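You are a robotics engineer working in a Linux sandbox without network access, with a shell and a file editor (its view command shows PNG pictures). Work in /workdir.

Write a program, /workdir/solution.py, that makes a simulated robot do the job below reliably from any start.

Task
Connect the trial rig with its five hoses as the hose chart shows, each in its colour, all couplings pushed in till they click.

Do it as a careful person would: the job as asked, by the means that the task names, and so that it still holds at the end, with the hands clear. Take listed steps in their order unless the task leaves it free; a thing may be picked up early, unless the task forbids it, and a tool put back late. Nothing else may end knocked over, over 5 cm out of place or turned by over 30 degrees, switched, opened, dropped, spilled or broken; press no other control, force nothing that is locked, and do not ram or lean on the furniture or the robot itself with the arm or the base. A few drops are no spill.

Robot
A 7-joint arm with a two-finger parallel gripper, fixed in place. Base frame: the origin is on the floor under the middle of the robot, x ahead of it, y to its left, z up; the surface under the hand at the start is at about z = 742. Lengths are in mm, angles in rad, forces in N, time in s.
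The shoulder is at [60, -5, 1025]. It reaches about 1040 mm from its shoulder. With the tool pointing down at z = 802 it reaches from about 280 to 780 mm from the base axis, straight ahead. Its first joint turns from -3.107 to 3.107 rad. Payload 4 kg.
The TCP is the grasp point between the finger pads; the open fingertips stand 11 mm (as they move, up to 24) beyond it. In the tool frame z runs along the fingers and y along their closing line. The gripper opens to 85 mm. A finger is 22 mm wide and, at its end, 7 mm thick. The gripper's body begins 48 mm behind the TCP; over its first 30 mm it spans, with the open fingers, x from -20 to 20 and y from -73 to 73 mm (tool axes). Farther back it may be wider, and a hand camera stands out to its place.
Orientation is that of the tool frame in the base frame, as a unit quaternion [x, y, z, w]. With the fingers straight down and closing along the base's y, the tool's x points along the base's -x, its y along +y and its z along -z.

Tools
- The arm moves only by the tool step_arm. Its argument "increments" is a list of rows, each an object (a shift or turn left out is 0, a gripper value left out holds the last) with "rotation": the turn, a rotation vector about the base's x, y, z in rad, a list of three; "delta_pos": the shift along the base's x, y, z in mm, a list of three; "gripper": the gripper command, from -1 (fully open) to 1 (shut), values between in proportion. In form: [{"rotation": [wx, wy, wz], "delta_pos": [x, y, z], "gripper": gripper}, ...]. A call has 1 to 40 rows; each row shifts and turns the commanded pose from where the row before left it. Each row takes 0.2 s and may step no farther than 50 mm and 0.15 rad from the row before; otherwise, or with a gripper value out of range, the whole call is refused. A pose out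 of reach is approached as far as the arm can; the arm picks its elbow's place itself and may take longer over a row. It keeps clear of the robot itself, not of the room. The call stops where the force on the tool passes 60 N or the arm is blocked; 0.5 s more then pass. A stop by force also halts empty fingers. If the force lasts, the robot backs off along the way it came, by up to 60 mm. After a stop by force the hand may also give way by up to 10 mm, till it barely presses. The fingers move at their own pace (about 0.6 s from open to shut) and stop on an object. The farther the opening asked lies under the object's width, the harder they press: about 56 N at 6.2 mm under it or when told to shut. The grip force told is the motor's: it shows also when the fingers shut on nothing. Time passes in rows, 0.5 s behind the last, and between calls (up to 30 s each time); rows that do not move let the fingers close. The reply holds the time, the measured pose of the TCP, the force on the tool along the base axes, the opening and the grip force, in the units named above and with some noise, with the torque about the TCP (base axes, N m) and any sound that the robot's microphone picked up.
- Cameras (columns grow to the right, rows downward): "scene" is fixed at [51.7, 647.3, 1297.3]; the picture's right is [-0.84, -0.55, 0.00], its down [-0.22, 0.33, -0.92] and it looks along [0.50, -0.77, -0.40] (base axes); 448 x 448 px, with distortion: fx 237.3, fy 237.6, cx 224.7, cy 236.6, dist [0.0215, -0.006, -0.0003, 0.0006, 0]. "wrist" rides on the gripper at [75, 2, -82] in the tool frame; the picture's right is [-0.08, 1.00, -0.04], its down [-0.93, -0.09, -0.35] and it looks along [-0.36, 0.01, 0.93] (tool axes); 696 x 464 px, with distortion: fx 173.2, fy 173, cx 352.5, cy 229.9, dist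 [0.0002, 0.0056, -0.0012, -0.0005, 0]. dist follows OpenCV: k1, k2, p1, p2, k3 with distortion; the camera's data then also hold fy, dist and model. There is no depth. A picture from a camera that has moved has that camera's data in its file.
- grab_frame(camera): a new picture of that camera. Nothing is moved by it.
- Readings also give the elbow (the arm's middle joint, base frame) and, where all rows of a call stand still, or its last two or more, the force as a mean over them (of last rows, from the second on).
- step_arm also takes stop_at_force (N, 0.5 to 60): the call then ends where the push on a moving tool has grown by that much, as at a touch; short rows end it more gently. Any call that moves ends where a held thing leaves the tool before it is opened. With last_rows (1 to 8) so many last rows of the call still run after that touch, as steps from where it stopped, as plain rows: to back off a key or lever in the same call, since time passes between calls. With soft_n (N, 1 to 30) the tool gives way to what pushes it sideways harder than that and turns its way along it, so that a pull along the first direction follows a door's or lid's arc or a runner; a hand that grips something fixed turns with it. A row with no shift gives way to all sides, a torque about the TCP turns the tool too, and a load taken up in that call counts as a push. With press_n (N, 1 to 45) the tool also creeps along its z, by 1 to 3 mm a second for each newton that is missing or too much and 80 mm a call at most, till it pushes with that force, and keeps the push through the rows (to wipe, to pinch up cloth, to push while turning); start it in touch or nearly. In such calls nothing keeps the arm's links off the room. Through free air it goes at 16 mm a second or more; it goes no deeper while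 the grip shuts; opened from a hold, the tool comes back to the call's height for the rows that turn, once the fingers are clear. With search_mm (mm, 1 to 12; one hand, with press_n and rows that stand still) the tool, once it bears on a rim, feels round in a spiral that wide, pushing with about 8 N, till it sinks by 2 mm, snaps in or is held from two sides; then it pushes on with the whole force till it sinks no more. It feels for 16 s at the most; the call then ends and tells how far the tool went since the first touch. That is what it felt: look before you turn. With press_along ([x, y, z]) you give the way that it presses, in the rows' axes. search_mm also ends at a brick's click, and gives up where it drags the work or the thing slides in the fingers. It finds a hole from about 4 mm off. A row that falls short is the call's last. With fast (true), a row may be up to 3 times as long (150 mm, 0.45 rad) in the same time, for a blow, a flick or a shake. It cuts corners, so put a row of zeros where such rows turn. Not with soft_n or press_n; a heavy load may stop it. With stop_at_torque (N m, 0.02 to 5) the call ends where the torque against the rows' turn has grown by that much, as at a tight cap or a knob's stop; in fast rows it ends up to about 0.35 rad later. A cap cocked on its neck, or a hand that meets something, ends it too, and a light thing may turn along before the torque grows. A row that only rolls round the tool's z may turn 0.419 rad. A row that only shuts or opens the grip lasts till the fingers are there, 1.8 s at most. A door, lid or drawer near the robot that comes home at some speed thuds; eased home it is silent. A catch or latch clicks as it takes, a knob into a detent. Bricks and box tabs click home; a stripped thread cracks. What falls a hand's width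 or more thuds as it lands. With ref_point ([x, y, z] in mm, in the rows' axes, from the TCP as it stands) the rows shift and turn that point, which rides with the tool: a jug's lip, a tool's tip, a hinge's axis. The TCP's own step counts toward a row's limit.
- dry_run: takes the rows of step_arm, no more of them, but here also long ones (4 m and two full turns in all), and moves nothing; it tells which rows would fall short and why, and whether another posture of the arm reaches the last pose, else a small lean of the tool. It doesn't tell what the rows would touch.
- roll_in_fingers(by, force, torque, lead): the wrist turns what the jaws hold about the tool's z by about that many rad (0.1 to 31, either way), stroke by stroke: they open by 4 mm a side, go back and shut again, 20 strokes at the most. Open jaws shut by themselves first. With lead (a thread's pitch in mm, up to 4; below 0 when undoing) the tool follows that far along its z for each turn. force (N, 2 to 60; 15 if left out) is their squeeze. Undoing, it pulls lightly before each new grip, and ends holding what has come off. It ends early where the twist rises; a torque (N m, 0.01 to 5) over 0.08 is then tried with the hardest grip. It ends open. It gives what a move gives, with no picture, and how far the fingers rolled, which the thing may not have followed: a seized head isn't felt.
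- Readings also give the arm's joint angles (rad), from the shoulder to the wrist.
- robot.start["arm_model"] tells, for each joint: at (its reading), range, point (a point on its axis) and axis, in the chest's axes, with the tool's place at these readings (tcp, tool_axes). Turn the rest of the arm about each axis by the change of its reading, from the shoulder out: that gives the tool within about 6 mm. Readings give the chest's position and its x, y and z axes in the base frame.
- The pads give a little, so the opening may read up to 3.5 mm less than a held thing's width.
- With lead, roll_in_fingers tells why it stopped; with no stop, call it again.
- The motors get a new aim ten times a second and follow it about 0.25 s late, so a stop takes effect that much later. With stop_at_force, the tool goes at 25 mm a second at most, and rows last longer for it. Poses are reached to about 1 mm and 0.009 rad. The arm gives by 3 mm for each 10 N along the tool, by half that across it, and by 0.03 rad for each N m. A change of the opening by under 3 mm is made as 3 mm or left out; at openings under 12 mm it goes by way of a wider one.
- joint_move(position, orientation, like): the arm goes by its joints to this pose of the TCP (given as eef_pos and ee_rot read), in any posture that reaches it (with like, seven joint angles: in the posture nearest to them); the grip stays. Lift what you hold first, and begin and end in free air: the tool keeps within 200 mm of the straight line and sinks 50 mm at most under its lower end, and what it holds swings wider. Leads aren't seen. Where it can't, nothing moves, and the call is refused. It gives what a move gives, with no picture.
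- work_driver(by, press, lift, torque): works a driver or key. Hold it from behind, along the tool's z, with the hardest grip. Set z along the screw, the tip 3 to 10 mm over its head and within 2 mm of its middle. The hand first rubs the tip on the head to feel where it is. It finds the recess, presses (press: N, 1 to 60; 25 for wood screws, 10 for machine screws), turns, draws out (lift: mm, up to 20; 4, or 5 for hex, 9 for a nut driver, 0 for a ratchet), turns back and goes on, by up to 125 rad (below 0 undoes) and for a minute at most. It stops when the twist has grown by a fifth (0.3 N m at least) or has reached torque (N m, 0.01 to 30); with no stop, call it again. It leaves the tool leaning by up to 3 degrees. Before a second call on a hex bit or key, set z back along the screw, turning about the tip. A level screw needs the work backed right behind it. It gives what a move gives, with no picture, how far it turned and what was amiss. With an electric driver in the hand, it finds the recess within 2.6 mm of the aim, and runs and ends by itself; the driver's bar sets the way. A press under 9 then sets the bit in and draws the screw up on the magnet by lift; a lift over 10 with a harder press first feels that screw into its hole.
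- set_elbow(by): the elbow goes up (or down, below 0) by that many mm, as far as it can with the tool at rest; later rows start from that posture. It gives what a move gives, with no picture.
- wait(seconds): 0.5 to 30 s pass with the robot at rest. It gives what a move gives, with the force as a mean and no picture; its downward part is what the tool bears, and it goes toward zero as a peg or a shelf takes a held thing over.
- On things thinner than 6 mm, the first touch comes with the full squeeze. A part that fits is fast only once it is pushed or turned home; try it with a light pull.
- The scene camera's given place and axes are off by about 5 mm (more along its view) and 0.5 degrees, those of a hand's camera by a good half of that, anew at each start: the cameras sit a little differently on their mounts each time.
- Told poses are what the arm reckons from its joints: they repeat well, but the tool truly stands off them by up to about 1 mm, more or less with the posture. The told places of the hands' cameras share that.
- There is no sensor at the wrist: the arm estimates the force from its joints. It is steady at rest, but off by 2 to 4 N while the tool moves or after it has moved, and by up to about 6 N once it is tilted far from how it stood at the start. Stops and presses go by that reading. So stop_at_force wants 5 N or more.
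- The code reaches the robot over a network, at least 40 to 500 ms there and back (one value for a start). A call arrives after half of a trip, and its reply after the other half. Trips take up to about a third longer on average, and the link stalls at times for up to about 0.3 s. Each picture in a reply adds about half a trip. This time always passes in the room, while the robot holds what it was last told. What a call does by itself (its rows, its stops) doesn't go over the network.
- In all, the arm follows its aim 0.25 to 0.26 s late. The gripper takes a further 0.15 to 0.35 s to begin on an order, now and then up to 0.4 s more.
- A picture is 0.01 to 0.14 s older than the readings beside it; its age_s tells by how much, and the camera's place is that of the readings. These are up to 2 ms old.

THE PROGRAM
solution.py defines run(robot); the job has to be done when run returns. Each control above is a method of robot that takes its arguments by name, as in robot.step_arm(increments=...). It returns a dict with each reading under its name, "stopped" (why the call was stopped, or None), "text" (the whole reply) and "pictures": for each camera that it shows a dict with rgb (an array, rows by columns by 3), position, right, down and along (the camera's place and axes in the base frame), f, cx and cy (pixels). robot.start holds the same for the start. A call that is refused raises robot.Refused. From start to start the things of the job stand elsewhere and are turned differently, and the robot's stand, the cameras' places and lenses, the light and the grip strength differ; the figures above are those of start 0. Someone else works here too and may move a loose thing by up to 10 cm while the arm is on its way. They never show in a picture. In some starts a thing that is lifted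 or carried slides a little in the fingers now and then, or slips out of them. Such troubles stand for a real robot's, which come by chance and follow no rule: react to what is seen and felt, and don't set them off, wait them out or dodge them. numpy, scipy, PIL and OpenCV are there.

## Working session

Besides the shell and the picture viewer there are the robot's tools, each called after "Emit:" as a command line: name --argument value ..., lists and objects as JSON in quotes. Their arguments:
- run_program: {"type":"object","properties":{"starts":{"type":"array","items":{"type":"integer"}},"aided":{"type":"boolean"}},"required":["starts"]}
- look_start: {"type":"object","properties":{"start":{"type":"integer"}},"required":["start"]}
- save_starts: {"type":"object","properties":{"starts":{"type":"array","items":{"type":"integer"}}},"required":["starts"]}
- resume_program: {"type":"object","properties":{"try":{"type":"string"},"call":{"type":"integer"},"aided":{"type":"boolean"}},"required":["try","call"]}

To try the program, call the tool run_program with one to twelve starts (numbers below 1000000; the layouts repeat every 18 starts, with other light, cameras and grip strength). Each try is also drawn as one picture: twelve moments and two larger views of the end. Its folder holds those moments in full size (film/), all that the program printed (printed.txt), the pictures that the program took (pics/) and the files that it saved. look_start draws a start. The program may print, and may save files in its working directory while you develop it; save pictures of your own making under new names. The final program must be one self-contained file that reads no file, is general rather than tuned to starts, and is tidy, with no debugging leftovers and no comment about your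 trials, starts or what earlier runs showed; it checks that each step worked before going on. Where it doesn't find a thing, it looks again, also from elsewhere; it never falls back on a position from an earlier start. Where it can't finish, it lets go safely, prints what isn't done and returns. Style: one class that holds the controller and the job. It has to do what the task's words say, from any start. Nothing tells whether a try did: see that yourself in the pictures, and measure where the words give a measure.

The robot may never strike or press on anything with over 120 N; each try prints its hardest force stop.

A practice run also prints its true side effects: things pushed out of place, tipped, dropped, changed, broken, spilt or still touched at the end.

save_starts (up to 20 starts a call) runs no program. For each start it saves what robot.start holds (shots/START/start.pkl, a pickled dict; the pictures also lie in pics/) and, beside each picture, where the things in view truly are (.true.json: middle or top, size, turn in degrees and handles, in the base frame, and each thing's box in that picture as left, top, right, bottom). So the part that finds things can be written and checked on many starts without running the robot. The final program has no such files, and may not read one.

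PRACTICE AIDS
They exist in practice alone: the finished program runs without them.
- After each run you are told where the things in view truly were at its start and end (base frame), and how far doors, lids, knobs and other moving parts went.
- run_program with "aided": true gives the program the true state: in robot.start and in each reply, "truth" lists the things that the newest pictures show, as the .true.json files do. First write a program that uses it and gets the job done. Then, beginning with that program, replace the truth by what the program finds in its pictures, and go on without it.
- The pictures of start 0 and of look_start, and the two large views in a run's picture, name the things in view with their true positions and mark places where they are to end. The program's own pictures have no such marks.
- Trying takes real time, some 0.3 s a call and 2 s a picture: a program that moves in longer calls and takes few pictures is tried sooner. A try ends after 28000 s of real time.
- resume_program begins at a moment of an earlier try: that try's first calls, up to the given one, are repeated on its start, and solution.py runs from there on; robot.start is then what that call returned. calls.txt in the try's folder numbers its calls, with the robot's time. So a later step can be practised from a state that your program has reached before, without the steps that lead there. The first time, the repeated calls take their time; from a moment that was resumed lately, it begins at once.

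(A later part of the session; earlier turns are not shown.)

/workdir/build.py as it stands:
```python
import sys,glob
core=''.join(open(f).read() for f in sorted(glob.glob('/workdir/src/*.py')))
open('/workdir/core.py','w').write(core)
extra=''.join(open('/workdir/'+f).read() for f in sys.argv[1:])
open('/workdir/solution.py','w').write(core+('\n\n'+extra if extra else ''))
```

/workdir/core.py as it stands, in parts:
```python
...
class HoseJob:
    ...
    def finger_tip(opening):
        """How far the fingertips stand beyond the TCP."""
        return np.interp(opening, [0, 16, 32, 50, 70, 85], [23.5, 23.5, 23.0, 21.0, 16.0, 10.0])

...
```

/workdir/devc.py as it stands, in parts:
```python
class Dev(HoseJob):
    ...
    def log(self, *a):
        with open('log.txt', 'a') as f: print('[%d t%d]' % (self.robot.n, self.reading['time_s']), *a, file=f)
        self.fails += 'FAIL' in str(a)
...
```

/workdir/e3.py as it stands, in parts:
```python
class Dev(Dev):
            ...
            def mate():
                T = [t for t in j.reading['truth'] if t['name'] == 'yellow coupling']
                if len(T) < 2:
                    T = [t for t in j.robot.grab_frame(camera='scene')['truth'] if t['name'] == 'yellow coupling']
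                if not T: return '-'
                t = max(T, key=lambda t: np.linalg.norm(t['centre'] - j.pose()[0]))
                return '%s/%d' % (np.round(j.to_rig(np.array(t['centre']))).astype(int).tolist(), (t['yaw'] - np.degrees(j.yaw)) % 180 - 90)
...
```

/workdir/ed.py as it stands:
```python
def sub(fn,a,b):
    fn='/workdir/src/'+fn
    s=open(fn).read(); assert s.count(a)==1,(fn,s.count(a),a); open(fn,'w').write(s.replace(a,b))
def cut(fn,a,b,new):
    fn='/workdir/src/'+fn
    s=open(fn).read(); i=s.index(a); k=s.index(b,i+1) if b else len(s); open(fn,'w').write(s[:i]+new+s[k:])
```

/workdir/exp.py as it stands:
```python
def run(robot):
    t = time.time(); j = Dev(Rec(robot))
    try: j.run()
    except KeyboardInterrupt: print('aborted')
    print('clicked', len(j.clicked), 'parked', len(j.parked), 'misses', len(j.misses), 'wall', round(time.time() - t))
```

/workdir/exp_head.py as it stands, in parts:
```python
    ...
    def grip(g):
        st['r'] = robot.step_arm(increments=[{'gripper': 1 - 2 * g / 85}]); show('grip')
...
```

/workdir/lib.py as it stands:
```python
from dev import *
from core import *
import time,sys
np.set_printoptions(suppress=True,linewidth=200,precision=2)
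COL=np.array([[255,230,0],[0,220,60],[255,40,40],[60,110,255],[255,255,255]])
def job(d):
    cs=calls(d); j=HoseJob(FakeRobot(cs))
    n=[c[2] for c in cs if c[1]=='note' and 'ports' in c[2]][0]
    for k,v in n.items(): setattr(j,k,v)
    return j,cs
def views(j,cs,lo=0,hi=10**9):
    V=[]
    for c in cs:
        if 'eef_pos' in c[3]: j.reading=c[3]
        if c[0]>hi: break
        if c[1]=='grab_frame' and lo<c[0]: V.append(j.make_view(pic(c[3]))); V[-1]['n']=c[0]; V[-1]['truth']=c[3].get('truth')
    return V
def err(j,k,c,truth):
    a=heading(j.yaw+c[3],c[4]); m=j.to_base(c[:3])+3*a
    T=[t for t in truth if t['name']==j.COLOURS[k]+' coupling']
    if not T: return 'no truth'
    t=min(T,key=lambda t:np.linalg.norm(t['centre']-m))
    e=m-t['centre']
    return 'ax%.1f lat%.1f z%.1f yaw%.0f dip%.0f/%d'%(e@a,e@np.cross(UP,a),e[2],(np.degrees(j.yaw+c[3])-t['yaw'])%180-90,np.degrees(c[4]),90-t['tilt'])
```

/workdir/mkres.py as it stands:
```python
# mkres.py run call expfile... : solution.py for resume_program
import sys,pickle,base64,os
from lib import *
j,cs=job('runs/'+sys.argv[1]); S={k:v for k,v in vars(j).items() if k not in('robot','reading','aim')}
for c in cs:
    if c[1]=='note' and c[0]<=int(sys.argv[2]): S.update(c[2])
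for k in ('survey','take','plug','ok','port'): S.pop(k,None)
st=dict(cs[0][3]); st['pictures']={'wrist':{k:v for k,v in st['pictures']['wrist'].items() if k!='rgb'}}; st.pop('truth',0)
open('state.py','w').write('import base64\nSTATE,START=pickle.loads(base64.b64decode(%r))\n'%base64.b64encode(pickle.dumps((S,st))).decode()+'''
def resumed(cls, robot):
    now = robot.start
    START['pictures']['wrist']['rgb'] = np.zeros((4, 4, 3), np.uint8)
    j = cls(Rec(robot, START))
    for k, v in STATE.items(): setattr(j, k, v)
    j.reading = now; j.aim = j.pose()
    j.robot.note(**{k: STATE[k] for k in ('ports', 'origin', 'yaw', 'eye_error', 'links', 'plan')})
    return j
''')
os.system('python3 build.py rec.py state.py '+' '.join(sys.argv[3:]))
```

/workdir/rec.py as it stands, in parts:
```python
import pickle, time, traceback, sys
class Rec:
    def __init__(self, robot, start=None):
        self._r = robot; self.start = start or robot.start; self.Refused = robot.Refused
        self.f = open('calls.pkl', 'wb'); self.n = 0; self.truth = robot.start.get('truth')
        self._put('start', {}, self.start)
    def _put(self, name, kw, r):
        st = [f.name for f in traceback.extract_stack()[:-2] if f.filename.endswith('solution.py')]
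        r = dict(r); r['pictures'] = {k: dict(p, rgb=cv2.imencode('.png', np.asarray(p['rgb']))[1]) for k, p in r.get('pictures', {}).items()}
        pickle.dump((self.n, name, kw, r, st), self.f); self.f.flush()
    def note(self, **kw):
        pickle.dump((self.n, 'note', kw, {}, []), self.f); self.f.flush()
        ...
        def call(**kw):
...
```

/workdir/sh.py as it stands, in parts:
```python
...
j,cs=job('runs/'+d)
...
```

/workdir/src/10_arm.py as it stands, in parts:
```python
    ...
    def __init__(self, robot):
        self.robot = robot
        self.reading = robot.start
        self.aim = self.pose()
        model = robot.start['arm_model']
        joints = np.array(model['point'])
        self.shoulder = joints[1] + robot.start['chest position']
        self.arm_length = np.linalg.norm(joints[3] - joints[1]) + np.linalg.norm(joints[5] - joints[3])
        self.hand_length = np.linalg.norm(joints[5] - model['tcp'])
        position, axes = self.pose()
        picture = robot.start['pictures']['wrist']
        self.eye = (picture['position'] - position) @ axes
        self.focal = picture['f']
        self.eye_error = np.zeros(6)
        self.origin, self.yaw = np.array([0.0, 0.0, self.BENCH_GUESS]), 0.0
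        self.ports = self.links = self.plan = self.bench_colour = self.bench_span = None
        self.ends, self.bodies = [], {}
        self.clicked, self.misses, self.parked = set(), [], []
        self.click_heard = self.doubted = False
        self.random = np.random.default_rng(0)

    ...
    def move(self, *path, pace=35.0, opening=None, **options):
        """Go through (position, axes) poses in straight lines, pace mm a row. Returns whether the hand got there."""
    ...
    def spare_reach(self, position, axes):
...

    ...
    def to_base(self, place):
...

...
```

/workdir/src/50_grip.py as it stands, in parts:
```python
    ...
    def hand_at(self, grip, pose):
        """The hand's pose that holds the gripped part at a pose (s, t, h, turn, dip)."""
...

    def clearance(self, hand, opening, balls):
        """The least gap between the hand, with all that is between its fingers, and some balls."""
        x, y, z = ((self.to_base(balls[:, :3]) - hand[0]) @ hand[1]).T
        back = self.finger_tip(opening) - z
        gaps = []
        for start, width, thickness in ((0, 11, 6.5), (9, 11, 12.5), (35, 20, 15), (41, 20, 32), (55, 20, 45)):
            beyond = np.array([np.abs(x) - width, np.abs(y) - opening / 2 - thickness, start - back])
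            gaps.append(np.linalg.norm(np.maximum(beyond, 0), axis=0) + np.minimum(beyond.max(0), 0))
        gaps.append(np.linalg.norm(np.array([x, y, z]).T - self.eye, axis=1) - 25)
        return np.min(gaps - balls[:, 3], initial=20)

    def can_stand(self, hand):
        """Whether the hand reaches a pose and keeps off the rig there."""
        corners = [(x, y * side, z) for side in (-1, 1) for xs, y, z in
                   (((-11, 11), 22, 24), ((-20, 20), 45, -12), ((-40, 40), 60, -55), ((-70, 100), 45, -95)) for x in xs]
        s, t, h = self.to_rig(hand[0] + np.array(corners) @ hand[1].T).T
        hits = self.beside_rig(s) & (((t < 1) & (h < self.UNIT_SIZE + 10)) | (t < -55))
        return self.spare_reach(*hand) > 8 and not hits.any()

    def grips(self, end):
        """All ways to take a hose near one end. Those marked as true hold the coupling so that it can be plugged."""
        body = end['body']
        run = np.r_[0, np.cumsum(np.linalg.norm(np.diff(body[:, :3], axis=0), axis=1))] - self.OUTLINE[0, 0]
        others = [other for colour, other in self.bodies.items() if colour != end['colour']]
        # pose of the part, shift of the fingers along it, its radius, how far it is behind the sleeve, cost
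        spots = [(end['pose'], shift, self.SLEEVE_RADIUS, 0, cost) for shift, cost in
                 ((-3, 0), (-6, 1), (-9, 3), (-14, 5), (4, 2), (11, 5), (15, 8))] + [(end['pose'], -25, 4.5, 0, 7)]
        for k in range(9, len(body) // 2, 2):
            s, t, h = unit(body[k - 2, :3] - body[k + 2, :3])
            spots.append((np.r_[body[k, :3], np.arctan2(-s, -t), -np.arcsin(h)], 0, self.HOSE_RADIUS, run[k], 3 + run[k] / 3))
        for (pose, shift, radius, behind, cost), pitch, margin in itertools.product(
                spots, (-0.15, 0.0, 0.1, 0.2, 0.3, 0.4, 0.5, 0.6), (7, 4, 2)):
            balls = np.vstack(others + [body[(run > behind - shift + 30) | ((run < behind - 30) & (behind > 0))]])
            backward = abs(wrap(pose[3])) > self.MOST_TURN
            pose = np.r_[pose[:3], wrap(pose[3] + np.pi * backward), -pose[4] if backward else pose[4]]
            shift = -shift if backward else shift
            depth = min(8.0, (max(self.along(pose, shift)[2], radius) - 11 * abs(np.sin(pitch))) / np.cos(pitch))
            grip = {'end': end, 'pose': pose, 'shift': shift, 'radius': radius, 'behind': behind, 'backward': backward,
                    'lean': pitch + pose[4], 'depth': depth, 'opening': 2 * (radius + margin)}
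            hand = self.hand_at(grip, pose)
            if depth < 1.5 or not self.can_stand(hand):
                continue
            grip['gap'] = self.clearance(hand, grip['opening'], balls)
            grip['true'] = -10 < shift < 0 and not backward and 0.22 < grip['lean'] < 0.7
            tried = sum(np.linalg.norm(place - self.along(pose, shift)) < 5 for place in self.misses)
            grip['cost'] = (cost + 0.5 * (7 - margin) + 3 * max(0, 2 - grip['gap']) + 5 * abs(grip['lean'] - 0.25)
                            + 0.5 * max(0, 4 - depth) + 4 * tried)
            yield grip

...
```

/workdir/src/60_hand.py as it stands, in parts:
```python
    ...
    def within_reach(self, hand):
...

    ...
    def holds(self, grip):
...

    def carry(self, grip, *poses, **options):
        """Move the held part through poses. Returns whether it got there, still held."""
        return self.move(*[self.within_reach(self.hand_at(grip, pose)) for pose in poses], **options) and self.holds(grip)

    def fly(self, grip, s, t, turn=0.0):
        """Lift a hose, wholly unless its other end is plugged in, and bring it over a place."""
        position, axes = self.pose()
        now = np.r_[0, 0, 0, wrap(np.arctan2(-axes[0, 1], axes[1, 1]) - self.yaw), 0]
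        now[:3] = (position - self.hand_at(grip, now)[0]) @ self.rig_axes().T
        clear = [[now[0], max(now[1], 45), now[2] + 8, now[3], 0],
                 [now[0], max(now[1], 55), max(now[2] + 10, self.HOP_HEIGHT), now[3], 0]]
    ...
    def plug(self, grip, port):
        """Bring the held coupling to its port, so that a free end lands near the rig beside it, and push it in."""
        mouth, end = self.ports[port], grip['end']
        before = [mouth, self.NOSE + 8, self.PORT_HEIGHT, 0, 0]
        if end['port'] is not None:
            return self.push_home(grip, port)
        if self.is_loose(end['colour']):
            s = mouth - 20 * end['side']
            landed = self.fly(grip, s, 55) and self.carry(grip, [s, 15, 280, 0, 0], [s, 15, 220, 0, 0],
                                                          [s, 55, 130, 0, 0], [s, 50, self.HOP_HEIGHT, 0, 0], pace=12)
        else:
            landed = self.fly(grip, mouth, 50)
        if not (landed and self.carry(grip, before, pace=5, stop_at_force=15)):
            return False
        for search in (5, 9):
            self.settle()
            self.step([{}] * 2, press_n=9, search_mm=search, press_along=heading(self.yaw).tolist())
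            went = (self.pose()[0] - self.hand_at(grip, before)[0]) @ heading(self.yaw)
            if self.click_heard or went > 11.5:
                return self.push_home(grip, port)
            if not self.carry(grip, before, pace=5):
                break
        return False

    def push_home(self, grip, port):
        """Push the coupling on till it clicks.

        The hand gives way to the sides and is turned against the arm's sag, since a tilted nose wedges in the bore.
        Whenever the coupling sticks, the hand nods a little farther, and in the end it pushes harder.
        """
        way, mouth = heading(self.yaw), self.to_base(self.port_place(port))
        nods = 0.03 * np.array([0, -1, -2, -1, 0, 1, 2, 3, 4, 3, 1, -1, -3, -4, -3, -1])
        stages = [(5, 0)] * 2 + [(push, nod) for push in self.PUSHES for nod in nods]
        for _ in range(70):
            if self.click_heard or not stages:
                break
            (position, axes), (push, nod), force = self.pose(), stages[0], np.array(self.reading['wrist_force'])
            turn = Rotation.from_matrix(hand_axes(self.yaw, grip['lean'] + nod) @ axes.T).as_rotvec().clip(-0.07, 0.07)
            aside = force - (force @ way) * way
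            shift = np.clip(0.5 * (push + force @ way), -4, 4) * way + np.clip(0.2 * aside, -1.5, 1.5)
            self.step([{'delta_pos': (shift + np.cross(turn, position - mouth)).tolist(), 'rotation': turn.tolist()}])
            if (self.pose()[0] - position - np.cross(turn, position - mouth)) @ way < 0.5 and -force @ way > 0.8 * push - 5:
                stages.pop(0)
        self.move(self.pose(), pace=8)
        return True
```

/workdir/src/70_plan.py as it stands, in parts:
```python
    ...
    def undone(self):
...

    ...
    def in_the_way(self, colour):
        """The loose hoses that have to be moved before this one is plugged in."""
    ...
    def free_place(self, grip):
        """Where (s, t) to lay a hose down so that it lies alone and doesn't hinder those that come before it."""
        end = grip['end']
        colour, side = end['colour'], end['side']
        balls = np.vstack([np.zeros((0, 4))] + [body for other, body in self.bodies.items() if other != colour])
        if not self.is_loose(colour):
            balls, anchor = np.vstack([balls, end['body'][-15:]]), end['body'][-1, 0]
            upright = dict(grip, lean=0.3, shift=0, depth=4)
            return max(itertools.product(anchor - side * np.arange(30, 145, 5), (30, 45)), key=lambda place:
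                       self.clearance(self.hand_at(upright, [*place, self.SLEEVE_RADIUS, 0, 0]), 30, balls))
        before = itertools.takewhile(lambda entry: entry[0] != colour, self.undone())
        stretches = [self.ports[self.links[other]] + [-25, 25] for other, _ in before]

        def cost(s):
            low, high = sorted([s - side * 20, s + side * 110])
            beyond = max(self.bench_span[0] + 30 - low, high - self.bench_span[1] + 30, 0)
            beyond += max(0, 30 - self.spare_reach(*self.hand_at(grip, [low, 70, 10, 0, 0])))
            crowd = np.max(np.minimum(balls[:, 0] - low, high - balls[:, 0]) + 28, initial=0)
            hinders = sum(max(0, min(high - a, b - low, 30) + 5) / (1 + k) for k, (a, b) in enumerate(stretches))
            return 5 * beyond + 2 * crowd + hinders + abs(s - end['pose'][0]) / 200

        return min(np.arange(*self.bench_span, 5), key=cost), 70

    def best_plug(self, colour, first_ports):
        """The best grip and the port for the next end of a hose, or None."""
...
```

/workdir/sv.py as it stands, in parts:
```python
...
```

Emit:
run_program --starts '[0,4,8,9]' --aided true

```text
start 0: the program ran to its end; ended at 1501 s after 683 calls; force stops 0; side effects: none; picture: runs/015_start0/film.png
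truly, at the start (base frame, mm): yellow hose middle [729.0, 117.0, 746.0]; yellow coupling middle [836.0, 87.0, 751.0], turned -125.0 degrees; yellow coupling middle [750.0, 5.0, 751.0], turned -151.0 degrees; green hose middle [551.0, 29.0, 746.0]; green coupling middle [651.0, -14.0, 751.0], turned -129.0 degrees; green coupling middle [570.0, -76.0, 751.0], turned -150.0 degrees; red hose middle [520.0, -142.0, 746.0]; red coupling middle [622.0, -145.0, 751.0], turned -109.0 degrees; red coupling middle [602.0, -202.0, 751.0], turned -109.0 degrees; blue hose middle [420.0, -209.0, 746.0]; blue coupling middle [526.0, -229.0, 751.0], turned -119.0 degrees; blue coupling middle [475.0, -296.0, 751.0], turned -123.0 degrees; white hose middle [317.0, -339.0, 746.0]; white coupling middle [420.0, -356.0, 751.0], turned -117.0 degrees; white coupling middle [367.0, -437.0, 751.0], turned -146.0 degrees
truly, at the end (base frame, mm): yellow hose middle [724.0, 10.0, 774.0]; yellow coupling middle [857.0, 34.0, 781.0], turned -132.0 degrees; yellow coupling middle [708.0, -125.0, 781.0], turned -133.0 degrees; green hose middle [668.0, -39.0, 766.0]; green coupling middle [793.0, -35.0, 781.0], turned -132.0 degrees; green coupling middle [672.0, -163.0, 781.0], turned -135.0 degrees; red hose middle [472.0, -241.0, 767.0]; red coupling middle [587.0, -254.0, 781.0], turned -133.0 degrees; red coupling middle [491.0, -355.0, 781.0], turned -134.0 degrees; blue hose middle [628.0, -86.0, 770.0]; blue coupling middle [757.0, -73.0, 781.0], turned -132.0 degrees; blue coupling middle [622.0, -216.0, 781.0], turned -134.0 degrees; white hose middle [422.0, -305.0, 772.0]; white coupling middle [552.0, -291.0, 781.0], turned -133.0 degrees
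clicked 10 parked 3 misses 0 wall 1493

start 4: the program ran to its end; ended at 1460 s after 785 calls; force stops 0; side effects: none; picture: runs/015_start4/film.png
truly, at the start (base frame, mm): yellow hose middle [528.0, 464.0, 736.0]; yellow coupling middle [631.0, 428.0, 740.0], turned -128.0 degrees; yellow coupling middle [552.0, 356.0, 740.0], turned -151.0 degrees; green hose middle [568.0, 225.0, 736.0]; green coupling middle [645.0, 306.0, 740.0], turned -66.0 degrees; green coupling middle [671.0, 209.0, 740.0], turned -66.0 degrees; red hose middle [539.0, 96.0, 736.0]; red coupling middle [637.0, 125.0, 740.0], turned -91.0 degrees; red coupling middle [635.0, 65.0, 740.0], turned -91.0 degrees; blue hose middle [505.0, -11.0, 736.0]; blue coupling middle [598.0, 29.0, 740.0], turned -84.0 degrees; blue coupling middle [604.0, -31.0, 740.0], turned -84.0 degrees; white hose middle [597.0, -44.0, 739.0]; white coupling middle [649.0, -129.0, 740.0], turned -168.0 degrees; white coupling middle [598.0, -144.0, 740.0], turned -161.0 degrees
truly, at the end (base frame, mm): yellow hose middle [607.0, 336.0, 765.0]; yellow coupling middle [693.0, 442.0, 771.0], turned -91.0 degrees; yellow coupling middle [684.0, 224.0, 771.0], turned -91.0 degrees; green hose middle [598.0, 202.0, 760.0]; green coupling middle [687.0, 295.0, 771.0], turned -91.0 degrees; green coupling middle [679.0, 100.0, 771.0], turned -94.0 degrees; red hose middle [582.0, -19.0, 757.0]; red coupling middle [677.0, 47.0, 771.0], turned -91.0 degrees; blue hose middle [598.0, 262.0, 756.0]; blue coupling middle [689.0, 348.0, 771.0], turned -90.0 degrees; blue coupling middle [682.0, 171.0, 771.0], turned -93.0 degrees; white hose middle [586.0, -101.0, 763.0]; white coupling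 middle [675.0, -5.0, 771.0], turned -91.0 degrees
clicked 10 parked 5 misses 0 wall 1519

start 8: the program ran to its end; ended at 1429 s after 727 calls; force stops 0; side effects: none; picture: runs/015_start8/film.png
truly, at the start (base frame, mm): yellow hose middle [366.0, 406.0, 751.0]; yellow coupling middle [453.0, 452.0, 755.0], turned -80.0 degrees; yellow coupling middle [467.0, 408.0, 755.0], turned -72.0 degrees; green hose middle [328.0, 301.0, 756.0]; green coupling middle [419.0, 308.0, 756.0], turned 105.0 degrees; green coupling middle [418.0, 275.0, 757.0], turned 63.0 degrees; red hose middle [414.0, 139.0, 751.0]; red coupling middle [496.0, 200.0, 755.0], turned -71.0 degrees; red coupling middle [516.0, 143.0, 755.0], turned -71.0 degrees; blue hose middle [437.0, -58.0, 753.0]; blue coupling middle [490.0, 26.0, 755.0], turned -50.0 degrees; blue coupling middle [529.0, -13.0, 755.0], turned -48.0 degrees; white hose middle [467.0, -89.0, 753.0]; white coupling middle [566.0, -87.0, 756.0], turned -105.0 degrees; white coupling middle [558.0, -121.0, 755.0], turned -92.0 degrees
truly, at the end (base frame, mm): yellow hose middle [458.0, 387.0, 783.0]; yellow coupling middle [529.0, 503.0, 786.0], turned -83.0 degrees; yellow coupling middle [549.0, 286.0, 787.0], turned -85.0 degrees; green hose middle [467.0, 251.0, 779.0]; green coupling middle [561.0, 163.0, 787.0], turned 94.0 degrees; green coupling middle [543.0, 357.0, 786.0], turned 97.0 degrees; red hose middle [480.0, 33.0, 773.0]; red coupling middle [566.0, 110.0, 786.0], turned -84.0 degrees; red coupling middle [579.0, -29.0, 786.0], turned -85.0 degrees; blue hose middle [459.0, 314.0, 772.0]; blue coupling middle [538.0, 410.0, 786.0], turned -84.0 degrees; blue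 coupling middle [554.0, 233.0, 786.0], turned -86.0 degrees; white hose middle [495.0, -48.0, 777.0]; white coupling middle [571.0, 58.0, 786.0], turned -85.0 degrees; white coupling middle [589.0, -139.0, 786.0], turned -86.0 degrees
clicked 10 parked 5 misses 0 wall 1482

start 9: the program ran to its end; ended at 1198 s after 671 calls; force stops 0; side effects: none; picture: runs/015_start9/film.png
truly, at the start (base frame, mm): yellow hose middle [349.0, 542.0, 743.0]; yellow coupling middle [446.0, 546.0, 748.0], turned -102.0 degrees; yellow coupling middle [442.0, 519.0, 748.0], turned -91.0 degrees; green hose middle [320.0, 408.0, 743.0]; green coupling middle [421.0, 404.0, 748.0], turned -110.0 degrees; green coupling middle [401.0, 347.0, 748.0], turned -110.0 degrees; red hose middle [298.0, 234.0, 743.0]; red coupling middle [393.0, 283.0, 748.0], turned -80.0 degrees; red coupling middle [396.0, 199.0, 748.0], turned -90.0 degrees; blue hose middle [307.0, 93.0, 749.0]; blue coupling middle [392.0, 129.0, 750.0], turned 125.0 degrees; blue coupling middle [398.0, 104.0, 748.0], turned 83.0 degrees; white hose middle [382.0, -10.0, 743.0]; white coupling middle [472.0, 33.0, 748.0], turned -83.0 degrees; white coupling middle [484.0, -22.0, 748.0], turned -80.0 degrees
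truly, at the end (base frame, mm): yellow hose middle [431.0, 467.0, 774.0]; yellow coupling middle [504.0, 583.0, 778.0], turned -85.0 degrees; yellow coupling middle [521.0, 365.0, 778.0], turned -86.0 degrees; green hose middle [430.0, 393.0, 763.0]; green coupling middle [511.0, 489.0, 778.0], turned -84.0 degrees; green coupling middle [524.0, 313.0, 778.0], turned -87.0 degrees; red hose middle [448.0, 113.0, 763.0]; red coupling middle [534.0, 189.0, 778.0], turned -85.0 degrees; red coupling middle [545.0, 50.0, 778.0], turned -87.0 degrees; blue hose middle [438.0, 333.0, 771.0]; blue coupling middle [530.0, 241.0, 778.0], turned 93.0 degrees; blue coupling middle [515.0, 437.0, 778.0], turned 96.0 degrees; white hose middle [461.0, 32.0, 769.0]; white coupling middle [537.0, 138.0, 778.0], turned -85.0 degrees
clicked 10 parked 4 misses 1 wall 1320
```

```bash
cd /workdir; cat > lg.sh <<'E'
#!/bin/bash
# compact logs: only plugs, failures and specials
for d in runs/$1*; do echo "== $d"; python3 - $d <<'P'
import sys,re
out=[]
for l in open(sys.argv[1]+'/log.txt'):
    l=l.rstrip(); n=l[1:].split()[0]; b=l.split('] ',1)[1].strip()
    if b.startswith('take') and b.endswith('ok'): out.append('%s:%s'%(n,b.split()[1][0].upper()))
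    elif b.startswith('park') and b.endswith('ok'): out.append('>'+b.split()[1])
    elif b.startswith('plug') and ' ok' in b: w=b.split(); out.append('P%s(%sN,%s)'%(w[1],w[3],w[-1]))
    elif b.startswith('search'): out.append('s')
    elif b.startswith('plan'): pass
    else: out.append('\n   '+n+' '+re.sub(r'stopped in |; the comm.*|the force on the tool ','',b)[:150]+'\n')
print(re.sub(r'\n\s*\n','\n',' '.join(out)).rstrip())
P
done
E
chmod +x lg.sh; ./lg.sh 015
```

```text
== runs/015_start0

   1 STOP SHORT [-1.433, -0.637, -0.906, 1.869, -0.691, 1.368, -2.559]
 56:Y >825 94:R >890 132:G s P4(25N,7) 182:G s P1(31N,10) 233:B s P2(25N,8) 284:B s P5(34N,15) 340:Y 
   348 LAND -20 [86, 118, 79]/-84 [63, 105, 21]/-71 [67, 85, 12]/-37 [72, 65, 9]/-22 [73, 57, 8]/-19 [78, 45, 8]/-11
   355 LAND -60 [70, 157, 77]/-84 [53, 127, 21]/-72 [51, 103, 12]/-42 [54, 81, 9]/-28 [55, 73, 8]/-24 [72, 42, 8]/-8
   362 LAND -100 [56, 178, 73]/-89 [43, 145, 21]/-71 [42, 121, 12]/-43 [44, 105, 9]/-29 [45, 94, 8]/-25 [74, 44, 8]/-9
   368 STOP SHORT [0.267, 1.506, -0.646, 0.065, -1.958, -1.517, -1.016]
   369 ROLL 0.4 True [78, 40, 8]/-10 0.8 True [79, 41, 8]/-10 0 True [76, 40, 8]/-10 -0.4 False [78, 38, 8]/-7 0 True [78, 38, 8]/-8
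 s P0(31N,11) 423:Y >53 462:Y s P3(31N,9) 512:R s P6(28N,8) 563:R s P8(30N,8) 604:W s P9(29N,8) 649:W s P7(27N,8)
== runs/015_start4
55:Y >745 91:W >902 131:G >-30 171:B s P4(29N,8) 220:B s P1(33N,10) 269:R >484 307:G s P2(24N,8) 356:G s P5(17N,6) 401:Y 
   409 LAND -20 [80, 146, 63]/83 [70, 122, 21]/-75 [76, 90, 11]/-45 [81, 75, 8]/-30 [80, 71, 7]/-27 [88, 60, 7]/-21
   416 LAND -60 [61, 164, 68]/87 [51, 134, 20]/-75 [54, 107, 10]/-50 [57, 89, 7]/-36 [54, 87, 7]/-34 [77, 56, 7]/-17
   423 LAND -100 [47, 178, 72]/-89 [29, 155, 20]/-77 [33, 126, 10]/-50 [36, 108, 7]/-35 [34, 106, 7]/-34 [75, 52, 7]/-15
   429 STOP SHORT [0.759, 1.482, -0.576, 0.044, -2.258, -1.593, -0.787]
   430 ROLL 0.4 True [77, 52, 7]/-13 0.8 True [78, 52, 7]/-14 0 True [76, 51, 7]/-15 -0.4 False [77, 49, 7]/-13 0 True [79, 47, 7]/-13
 s P0(35N,20) 491:Y >50 
   520 survey: not whole ['yellow']
 556:Y s P3(33N,10) 605:R s P6(27N,8) 654:R s P8(29N,8) 701:W s P9(29N,8) 750:W s P7(34N,10)
== runs/015_start8
55:R >680 89:Y >-50 125:G >414 161:B >204 197:B s P1(29N,9) 245:B s P4(28N,8) 290:G s P2(26N,8) 337:G s P5(30N,8) 382:Y 
   390 LAND -20 [29, 80, 71]/-87 [33, 88, 21]/-69 [41, 81, 12]/-29 [52, 54, 8]/-14 [53, 50, 7]/-12 [58, 42, 7]/-6
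   397 LAND -60 [17, 102, 78]/-82 [-2, 97, 21]/-73 [8, 83, 12]/-32 [19, 59, 8]/-17 [19, 53, 7]/-16 [33, 34, 7]/7
   404 LAND -100 [0, 123, 78]/-82 [-20, 117, 21]/-77 [-10, 89, 11]/-42 [-3, 72, 8]/-28 [-5, 69, 7]/-27 [22, 31, 7]/14
   411 ROLL 0.4 True [24, 30, 7]/15 0.8 True [25, 30, 7]/15 0 True [22, 31, 7]/15 -0.4 True [24, 28, 7]/17 0 True [25, 27, 7]/17
 s P0(30N,10) 460:Y s P3(33N,11) 506:W >905 546:R s P6(29N,9) 596:R s P8(27N,8) 643:W s P9(28N,10) 694:W s P7(27N,8)
== runs/015_start9
55:R >670 89:G s P4(13N,5) 131:G s P1(11N,5) 171:B >405 205:B s P2(33N,11) 253:B s P5(3N,1) 289:Y 
   297 LAND -20 [36, 92, 78]/-89 [42, 83, 22]/-71 [51, 75, 14]/-32 [62, 54, 10]/-18 [64, 47, 9]/-15 [70, 38, 9]/-9
   304 LAND -60 [5, 92, 86]/-81 [3, 84, 22]/-73 [15, 71, 14]/-31 [23, 54, 10]/-19 [25, 47, 9]/-16 [42, 28, 9]/4
   311 LAND -100 [-3, 115, 86]/-80 [-19, 99, 22]/-75 [-14, 82, 14]/-39 [-6, 60, 10]/-25 [-6, 53, 9]/-22 [25, 24, 9]/14
   318 ROLL 0.4 True [58, 30, 9]/-2 0.8 True [59, 30, 9]/-2 0 True [57, 30, 9]/-2 -0.4 True [59, 27, 9]/0 0 True [60, 28, 9]/0
 s P0(12N,5) 362:Y 
   363 STOP row 1: changed by as much as was asked
   363 park 51 45 FAIL row 1: changed by as much as was asked
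 393:Y >50 426:Y s P3(11N,5) 466:W >805 502:R s P8(20N,6) 549:R s P6(18N,6) 594:W s P9(19N,6) 641:W s P7(15N,5)
```

View /workdir/runs/015_start8/film.png

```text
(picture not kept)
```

```bash
cd /workdir
python3 sv.py 015_start0:400:470 015_start4:470:560 015_start9:340:430 015_start8:440:460; grep -h "take yellow" runs/015_*/log.txt | cut -c1-140
```

```text
[56 t120] take yellow [94. 71.  9.] [-0.26  0.04] shi -3.0 beh 0.0 lea 0.2 ope 30.2 gap 20.0 wid 16.3 F56 ok
[340 t748] take yellow [743.  81.   8.] [0.25 0.  ] shi -3.0 beh 0.0 lea 0.5 ope 30.2 gap 15.5 wid 16.3 F56 ok
[423 t937] take yellow [88. 35.  9.] [-0.37 -0.1 ] shi -25.0 beh 0.0 lea 0.4 ope 13.0 gap 1.4 wid 7.2 F55 ok
[462 t1011] take yellow [67. 26.  8.] [-0.15  0.  ] shi -6.0 beh 0.0 lea 0.4 ope 24.2 gap 0.4 wid 16.3 F56 ok
[55 t98] take yellow [ 88. 149.   9.] [-0.97  0.04] shi -3.0 beh 0.0 lea 0.2 ope 30.2 gap 19.8 wid 17.0 F44 ok
[401 t756] take yellow [661.  82.   9.] [0.33 0.04] shi -3.0 beh 0.0 lea 0.2 ope 30.2 gap 14.9 wid 16.3 F44 ok
[491 t926] take yellow [82. 77.  6.] [-0.48 -0.12] shi 0.0 beh 38.9 lea 0.1 ope 20.0 gap 2.1 wid 5.2 F44 ok
[556 t1026] take yellow [73. 28.  8.] [-0.25 -0.01] shi -9.0 beh 0.0 lea 0.5 ope 20.2 gap 0.5 wid 16.3 F45 ok
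[89 t166] take yellow [44. 93.  8.] [0.08 0.  ] shi -3.0 beh 0.0 lea 0.2 ope 30.2 gap 10.7 wid 16.8 F70 ok
[382 t750] take yellow [-51.  71.   8.] [-0.06  0.  ] shi -3.0 beh 0.0 lea 0.3 ope 30.2 gap 18.3 wid 16.8 F71 ok
[460 t905] take yellow [65. 26.  8.] [-0.07 -0.02] shi -6.0 beh 0.0 lea 0.4 ope 20.2 gap 0.8 wid 16.8 F71 ok
[289 t522] take yellow [31. 71.  8.] [-0.31  0.  ] shi -9.0 beh 0.0 lea 0.6 ope 20.2 gap 2.1 wid 16.4 F74 ok
[362 t670] take yellow [79. 26.  9.] [-0.22 -0.08] shi -25.0 beh 0.0 lea 0.3 ope 13.0 gap 2.6 wid 8.8 F74 ok
[393 t716] take yellow [79. 25.  8.] [-0.24 -0.02] shi -25.0 beh 0.0 lea 0.4 ope 17.0 gap 1.9 wid 5.2 F73 ok
[426 t771] take yellow [69. 26.  8.] [-0.25 -0.01] shi -9.0 beh 0.0 lea 0.4 ope 24.2 gap -0.1 wid 16.4 F74 ok
```

View /workdir/v/b.png

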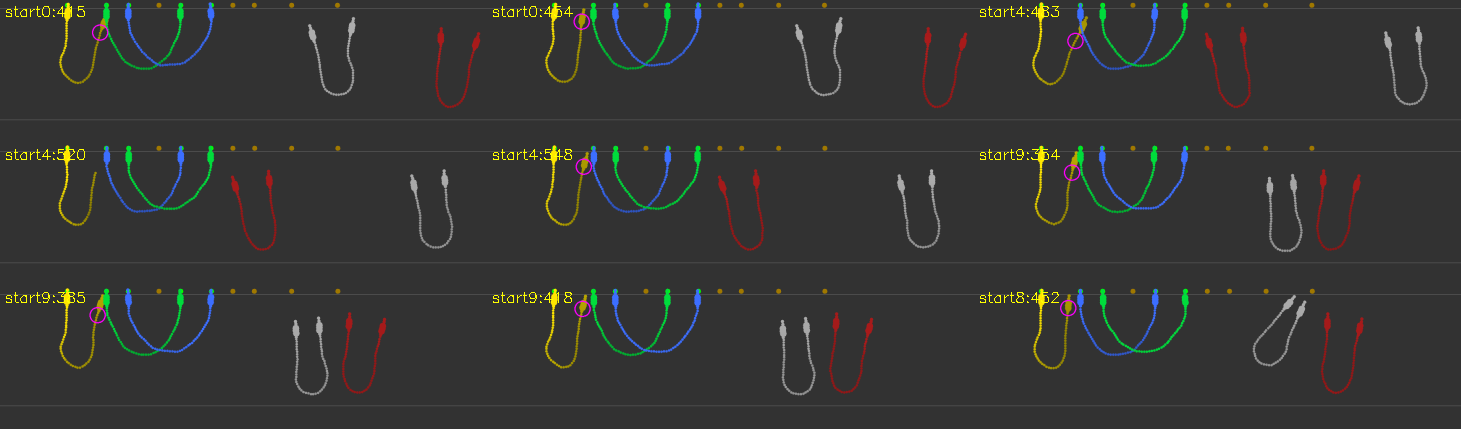

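```bash
cd /workdir
python3 - <<'E'
from ed import *
cut('50_grip.py','    def clearance','    def can_stand','''    def clearance(self, hand, opening, balls):
        """The gaps between the hand, with all that is between its fingers, and some balls."""
        x, y, z = ((self.to_base(balls[:, :3]) - hand[0]) @ hand[1]).T
        back = self.finger_tip(opening) - z
        gaps = []
        for start, width, thickness in ((0, 11, 6.5), (9, 11, 12.5), (35, 20, 15), (41, 20, 32), (55, 20, 45)):
            beyond = np.array([np.abs(x) - width, np.abs(y) - opening / 2 - thickness, start - back])
            gaps.append(np.linalg.norm(np.maximum(beyond, 0), axis=0) + np.minimum(beyond.max(0), 0))
        gaps.append(np.linalg.norm(np.array([x, y, z]).T - self.eye, axis=1) - 25)
        return np.min(gaps, 0) - balls[:, 3]

''')
sub('50_grip.py',"""            grip['gap'] = self.clearance(hand, grip['opening'], balls)
            grip['true'] = -10 < shift < 0 and not backward and 0.22 < grip['lean'] < 0.7
""","""            gaps = self.clearance(hand, grip['opening'], balls)
            give = np.clip(balls[:, 2] / 4 - 1, 0, 8) * (balls[:, 3] == self.HOSE_RADIUS)  # raised hoses bend aside
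            grip['gap'] = np.min(gaps + give, initial=20)
            grip['true'] = -10 - 10 * grip['lean'] < shift < 0 and not backward and 0.22 < grip['lean'] < 0.7
""")
sub('50_grip.py',"""+ 5 * abs(grip['lean'] - 0.25)
                            + 0.5 * max(0, 4 - depth) + 4 * tried)""","""+ 0.7 * np.max(2 - gaps, initial=0)
                            + 5 * abs(grip['lean'] - 0.25) + 0.5 * max(0, 4 - depth) + 4 * tried)""")
sub('70_plan.py',"""(30, 45)), key=lambda place:
                       self.clearance(self.hand_at(upright, [*place, self.SLEEVE_RADIUS, 0, 0]), 30, balls))""","""[self.NOSE + 4]), key=lambda place:
                       self.clearance(self.hand_at(upright, [*place, self.SLEEVE_RADIUS, 0, 0]), 30, balls).min(initial=20))""")
sub('70_plan.py',"np.arange(30, 145, 5)","np.arange(55, 95, 5)")
sub('60_hand.py',"""            s = mouth - 20 * end['side']
""","""            narrow = any(0 < (self.ports[other] - mouth) * end['side'] < 120 for other in self.clicked)
            s = mouth - end['side'] * (25 if narrow else 5)
""")
E
python3 build.py; cat > t14.py <<'E'
from lib import *
for a in sys.argv[1:]:
    d,n=a.split(':'); j,cs=job('runs/'+d)
    N=[c for c in cs if c[1]=='note' and 'survey' in c[2] and c[0]<=int(n)][-1][2]
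    for k,v in N.items():
        if k!='survey': setattr(j,k,v)
    colour,fp=j.undone()[0]; t=time.time(); mv=j.in_the_way(colour); ch=j.best_plug(colour,fp)
    print(a,j.COLOURS[colour],mv,ch and (np.round(ch[0]['pose'],2),{k:round(float(ch[0][k]),1) for k in('shift','lean','opening','gap','depth','cost')},ch[1]),round(time.time()-t,1))
E
python3 t14.py 015_start0:415 015_start0:454 015_start4:483 015_start9:354 015_start8:452 011_start2:317; python3 sh.py 015_start9 358 364
```

```text
015_start0:415 yellow set() (array([87.95, 34.71,  9.31, -0.37, -0.1 ]), {'shift': -14.0, 'lean': 0.5, 'opening': 20.2, 'gap': 1.6, 'depth': 2.3, 'cost': 16.1}, np.int64(3)) 0.1
015_start0:454 yellow set() (array([66.83, 25.65,  8.1 , -0.15,  0.  ]), {'shift': -3.0, 'lean': 0.5, 'opening': 30.2, 'gap': 3.1, 'depth': 3.2, 'cost': 4.5}, np.int64(3)) 0.1
015_start4:483 yellow set() (array([98.92, 43.  ,  8.73, -0.39,  0.05]), {'shift': -14.0, 'lean': 0.7, 'opening': 20.2, 'gap': -0.3, 'depth': 3.9, 'cost': 23.4}, np.int64(3)) 0.1
015_start9:354 yellow set() (array([79.07, 25.71,  9.09, -0.22, -0.08]), {'shift': -3.0, 'lean': 0.5, 'opening': 20.2, 'gap': 1.9, 'depth': 3.2, 'cost': 9.4}, np.int64(3)) 0.1
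015_start8:452 yellow set() (array([64.84, 26.05,  8.34, -0.07, -0.02]), {'shift': -3.0, 'lean': 0.5, 'opening': 30.2, 'gap': 1.9, 'depth': 3.4, 'cost': 4.3}, np.int64(3)) 0.1
011_start2:317 blue set() (array([256.48,  21.43,   8.1 ,  -0.66,   0.  ]), {'shift': -9.0, 'lean': 0.6, 'opening': 30.2, 'gap': 8.1, 'depth': 2.3, 'cost': 7.0}, np.int64(1)) 0.1
358 <genexpr> 9 [75.7 50.2 20.5] [-0.22  0.41 -0.01] F [0. 1. 1.] o 13.3  
359 settle 1 [73.2 53.9 23.4] [-0.22  0.41 -0.  ] F [ 1.  0. -0.] o 13.3  
360 settle 1 [72.2 56.4 22.7] [-0.22  0.41 -0.  ] F [ 2. -2.  0.] o 13.3  
361 <genexpr> 7 [72.9 50.3  9.7] [-0.22  0.41 -0.  ] F [2. 1. 5.] o 13.3  
362 set_opening 1 [73.5 50.2  9.6] [-0.22  0.41 -0.  ] F [2. 0. 5.] o 8.8  
363 <genexpr> 8 [73.1 53.3 12.5] [-0.22  0.4   0.  ] F [1. 3. 6.] o 5.2 stopped in row 1: the force on the tool changed by {'stopped in row 1': "the force on the tool changed by as much as was asked; the commanded pose now lies on the row's line, as far along as the tool got"}
364 set_opening 1 [73.5 53.4 12.5] [-0.22  0.4   0.  ] F [ 1.  1. -0.] o 18.7  
```

```bash
cd /workdir && python3 - <<'E'
from ed import *
cut('60_hand.py','    def carry','    def fly','''    def carry(self, grip, *poses, **options):
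        """Move the held part through poses, nose up where they are far. Returns whether it got there, still held."""
        path = []
        for pose in np.array(poses, float):
            while self.spare_reach(*self.hand_at(grip, pose)) < 15 and grip['lean'] - pose[4] < 0.5 + pose[2] / 500:
                pose[4] -= 0.03
            path.append(self.within_reach(self.hand_at(grip, pose)))
        return self.move(*path, **options) and self.holds(grip)

''')
sub('60_hand.py',"""        self.move(self.pose(), pace=8)
        return True
""","""        self.move(self.pose(), pace=8)
        if self.click_heard:
            return True
        self.best_lean = min(self.best_lean + 0.2, 0.6)
        return not self.move((self.aim[0] - 22 * way, self.aim[1]), pace=2, stop_at_force=9)
""")
sub('60_hand.py','''Push the coupling on till it clicks.
''','''Push the coupling on till it clicks, else draw it out with a light pull. Returns whether it stays in.
''')
sub('50_grip.py',"5 * abs(grip['lean'] - 0.25)","5 * abs(grip['lean'] - self.best_lean)")
sub('10_arm.py',"""        self.random =""","""        self.best_lean = 0.25
        self.random =""")
E
sed -n '/def plug/,$p' src/60_hand.py; python3 build.py rec.py devc.py exp.py && python3 -c "import solution"
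```

```text
    def plug(self, grip, port):
        """Bring the held coupling to its port, so that a free end lands near the rig beside it, and push it in."""
        mouth, end = self.ports[port], grip['end']
        before = [mouth, self.NOSE + 8, self.PORT_HEIGHT, 0, 0]
        if end['port'] is not None:
            return self.push_home(grip, port)
        if self.is_loose(end['colour']):
            narrow = any(0 < (self.ports[other] - mouth) * end['side'] < 120 for other in self.clicked)
            s = mouth - end['side'] * (25 if narrow else 5)
            landed = self.fly(grip, s, 55) and self.carry(grip, [s, 15, 280, 0, 0], [s, 15, 220, 0, 0],
                                                          [s, 55, 130, 0, 0], [s, 50, self.HOP_HEIGHT, 0, 0], pace=12)
        else:
            landed = self.fly(grip, mouth, 50)
        if not (landed and self.carry(grip, before, pace=5, stop_at_force=15)):
            return False
        for search in (5, 9):
            self.settle()
            self.step([{}] * 2, press_n=9, search_mm=search, press_along=heading(self.yaw).tolist())
            went = (self.pose()[0] - self.hand_at(grip, before)[0]) @ heading(self.yaw)
            if self.click_heard or went > 11.5:
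                return self.push_home(grip, port)
            if not self.carry(grip, before, pace=5):
                break
        return False

    def push_home(self, grip, port):
        """Push the coupling on till it clicks, else draw it out with a light pull. Returns whether it stays in.

        The hand gives way to the sides and is turned against the arm's sag, since a tilted nose wedges in the bore.
        Whenever the coupling sticks, the hand nods a little farther, and in the end it pushes harder.
        """
        way, mouth = heading(self.yaw), self.to_base(self.port_place(port))
        nods = 0.03 * np.array([0, -1, -2, -1, 0, 1, 2, 3, 4, 3, 1, -1, -3, -4, -3, -1])
        stages = [(5, 0)] * 2 + [(push, nod) for push in self.PUSHES for nod in nods]
        for _ in range(70):
            if self.click_heard or not stages:
                break
            (position, axes), (push, nod), force = self.pose(), stages[0], np.array(self.reading['wrist_force'])
            turn = Rotation.from_matrix(hand_axes(self.yaw, grip['lean'] + nod) @ axes.T).as_rotvec().clip(-0.07, 0.07)
            aside = force - (force @ way) * way
            shift = np.clip(0.5 * (push + force @ way), -4, 4) * way + np.clip(0.2 * aside, -1.5, 1.5)
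            self.step([{'delta_pos': (shift + np.cross(turn, position - mouth)).tolist(), 'rotation': turn.tolist()}])
            if (self.pose()[0] - position - np.cross(turn, position - mouth)) @ way < 0.5 and -force @ way > 0.8 * push - 5:
                stages.pop(0)
        self.move(self.pose(), pace=8)
        if self.click_heard:
            return True
        self.best_lean = min(self.best_lean + 0.2, 0.6)
        return not self.move((self.aim[0] - 22 * way, self.aim[1]), pace=2, stop_at_force=9)
```

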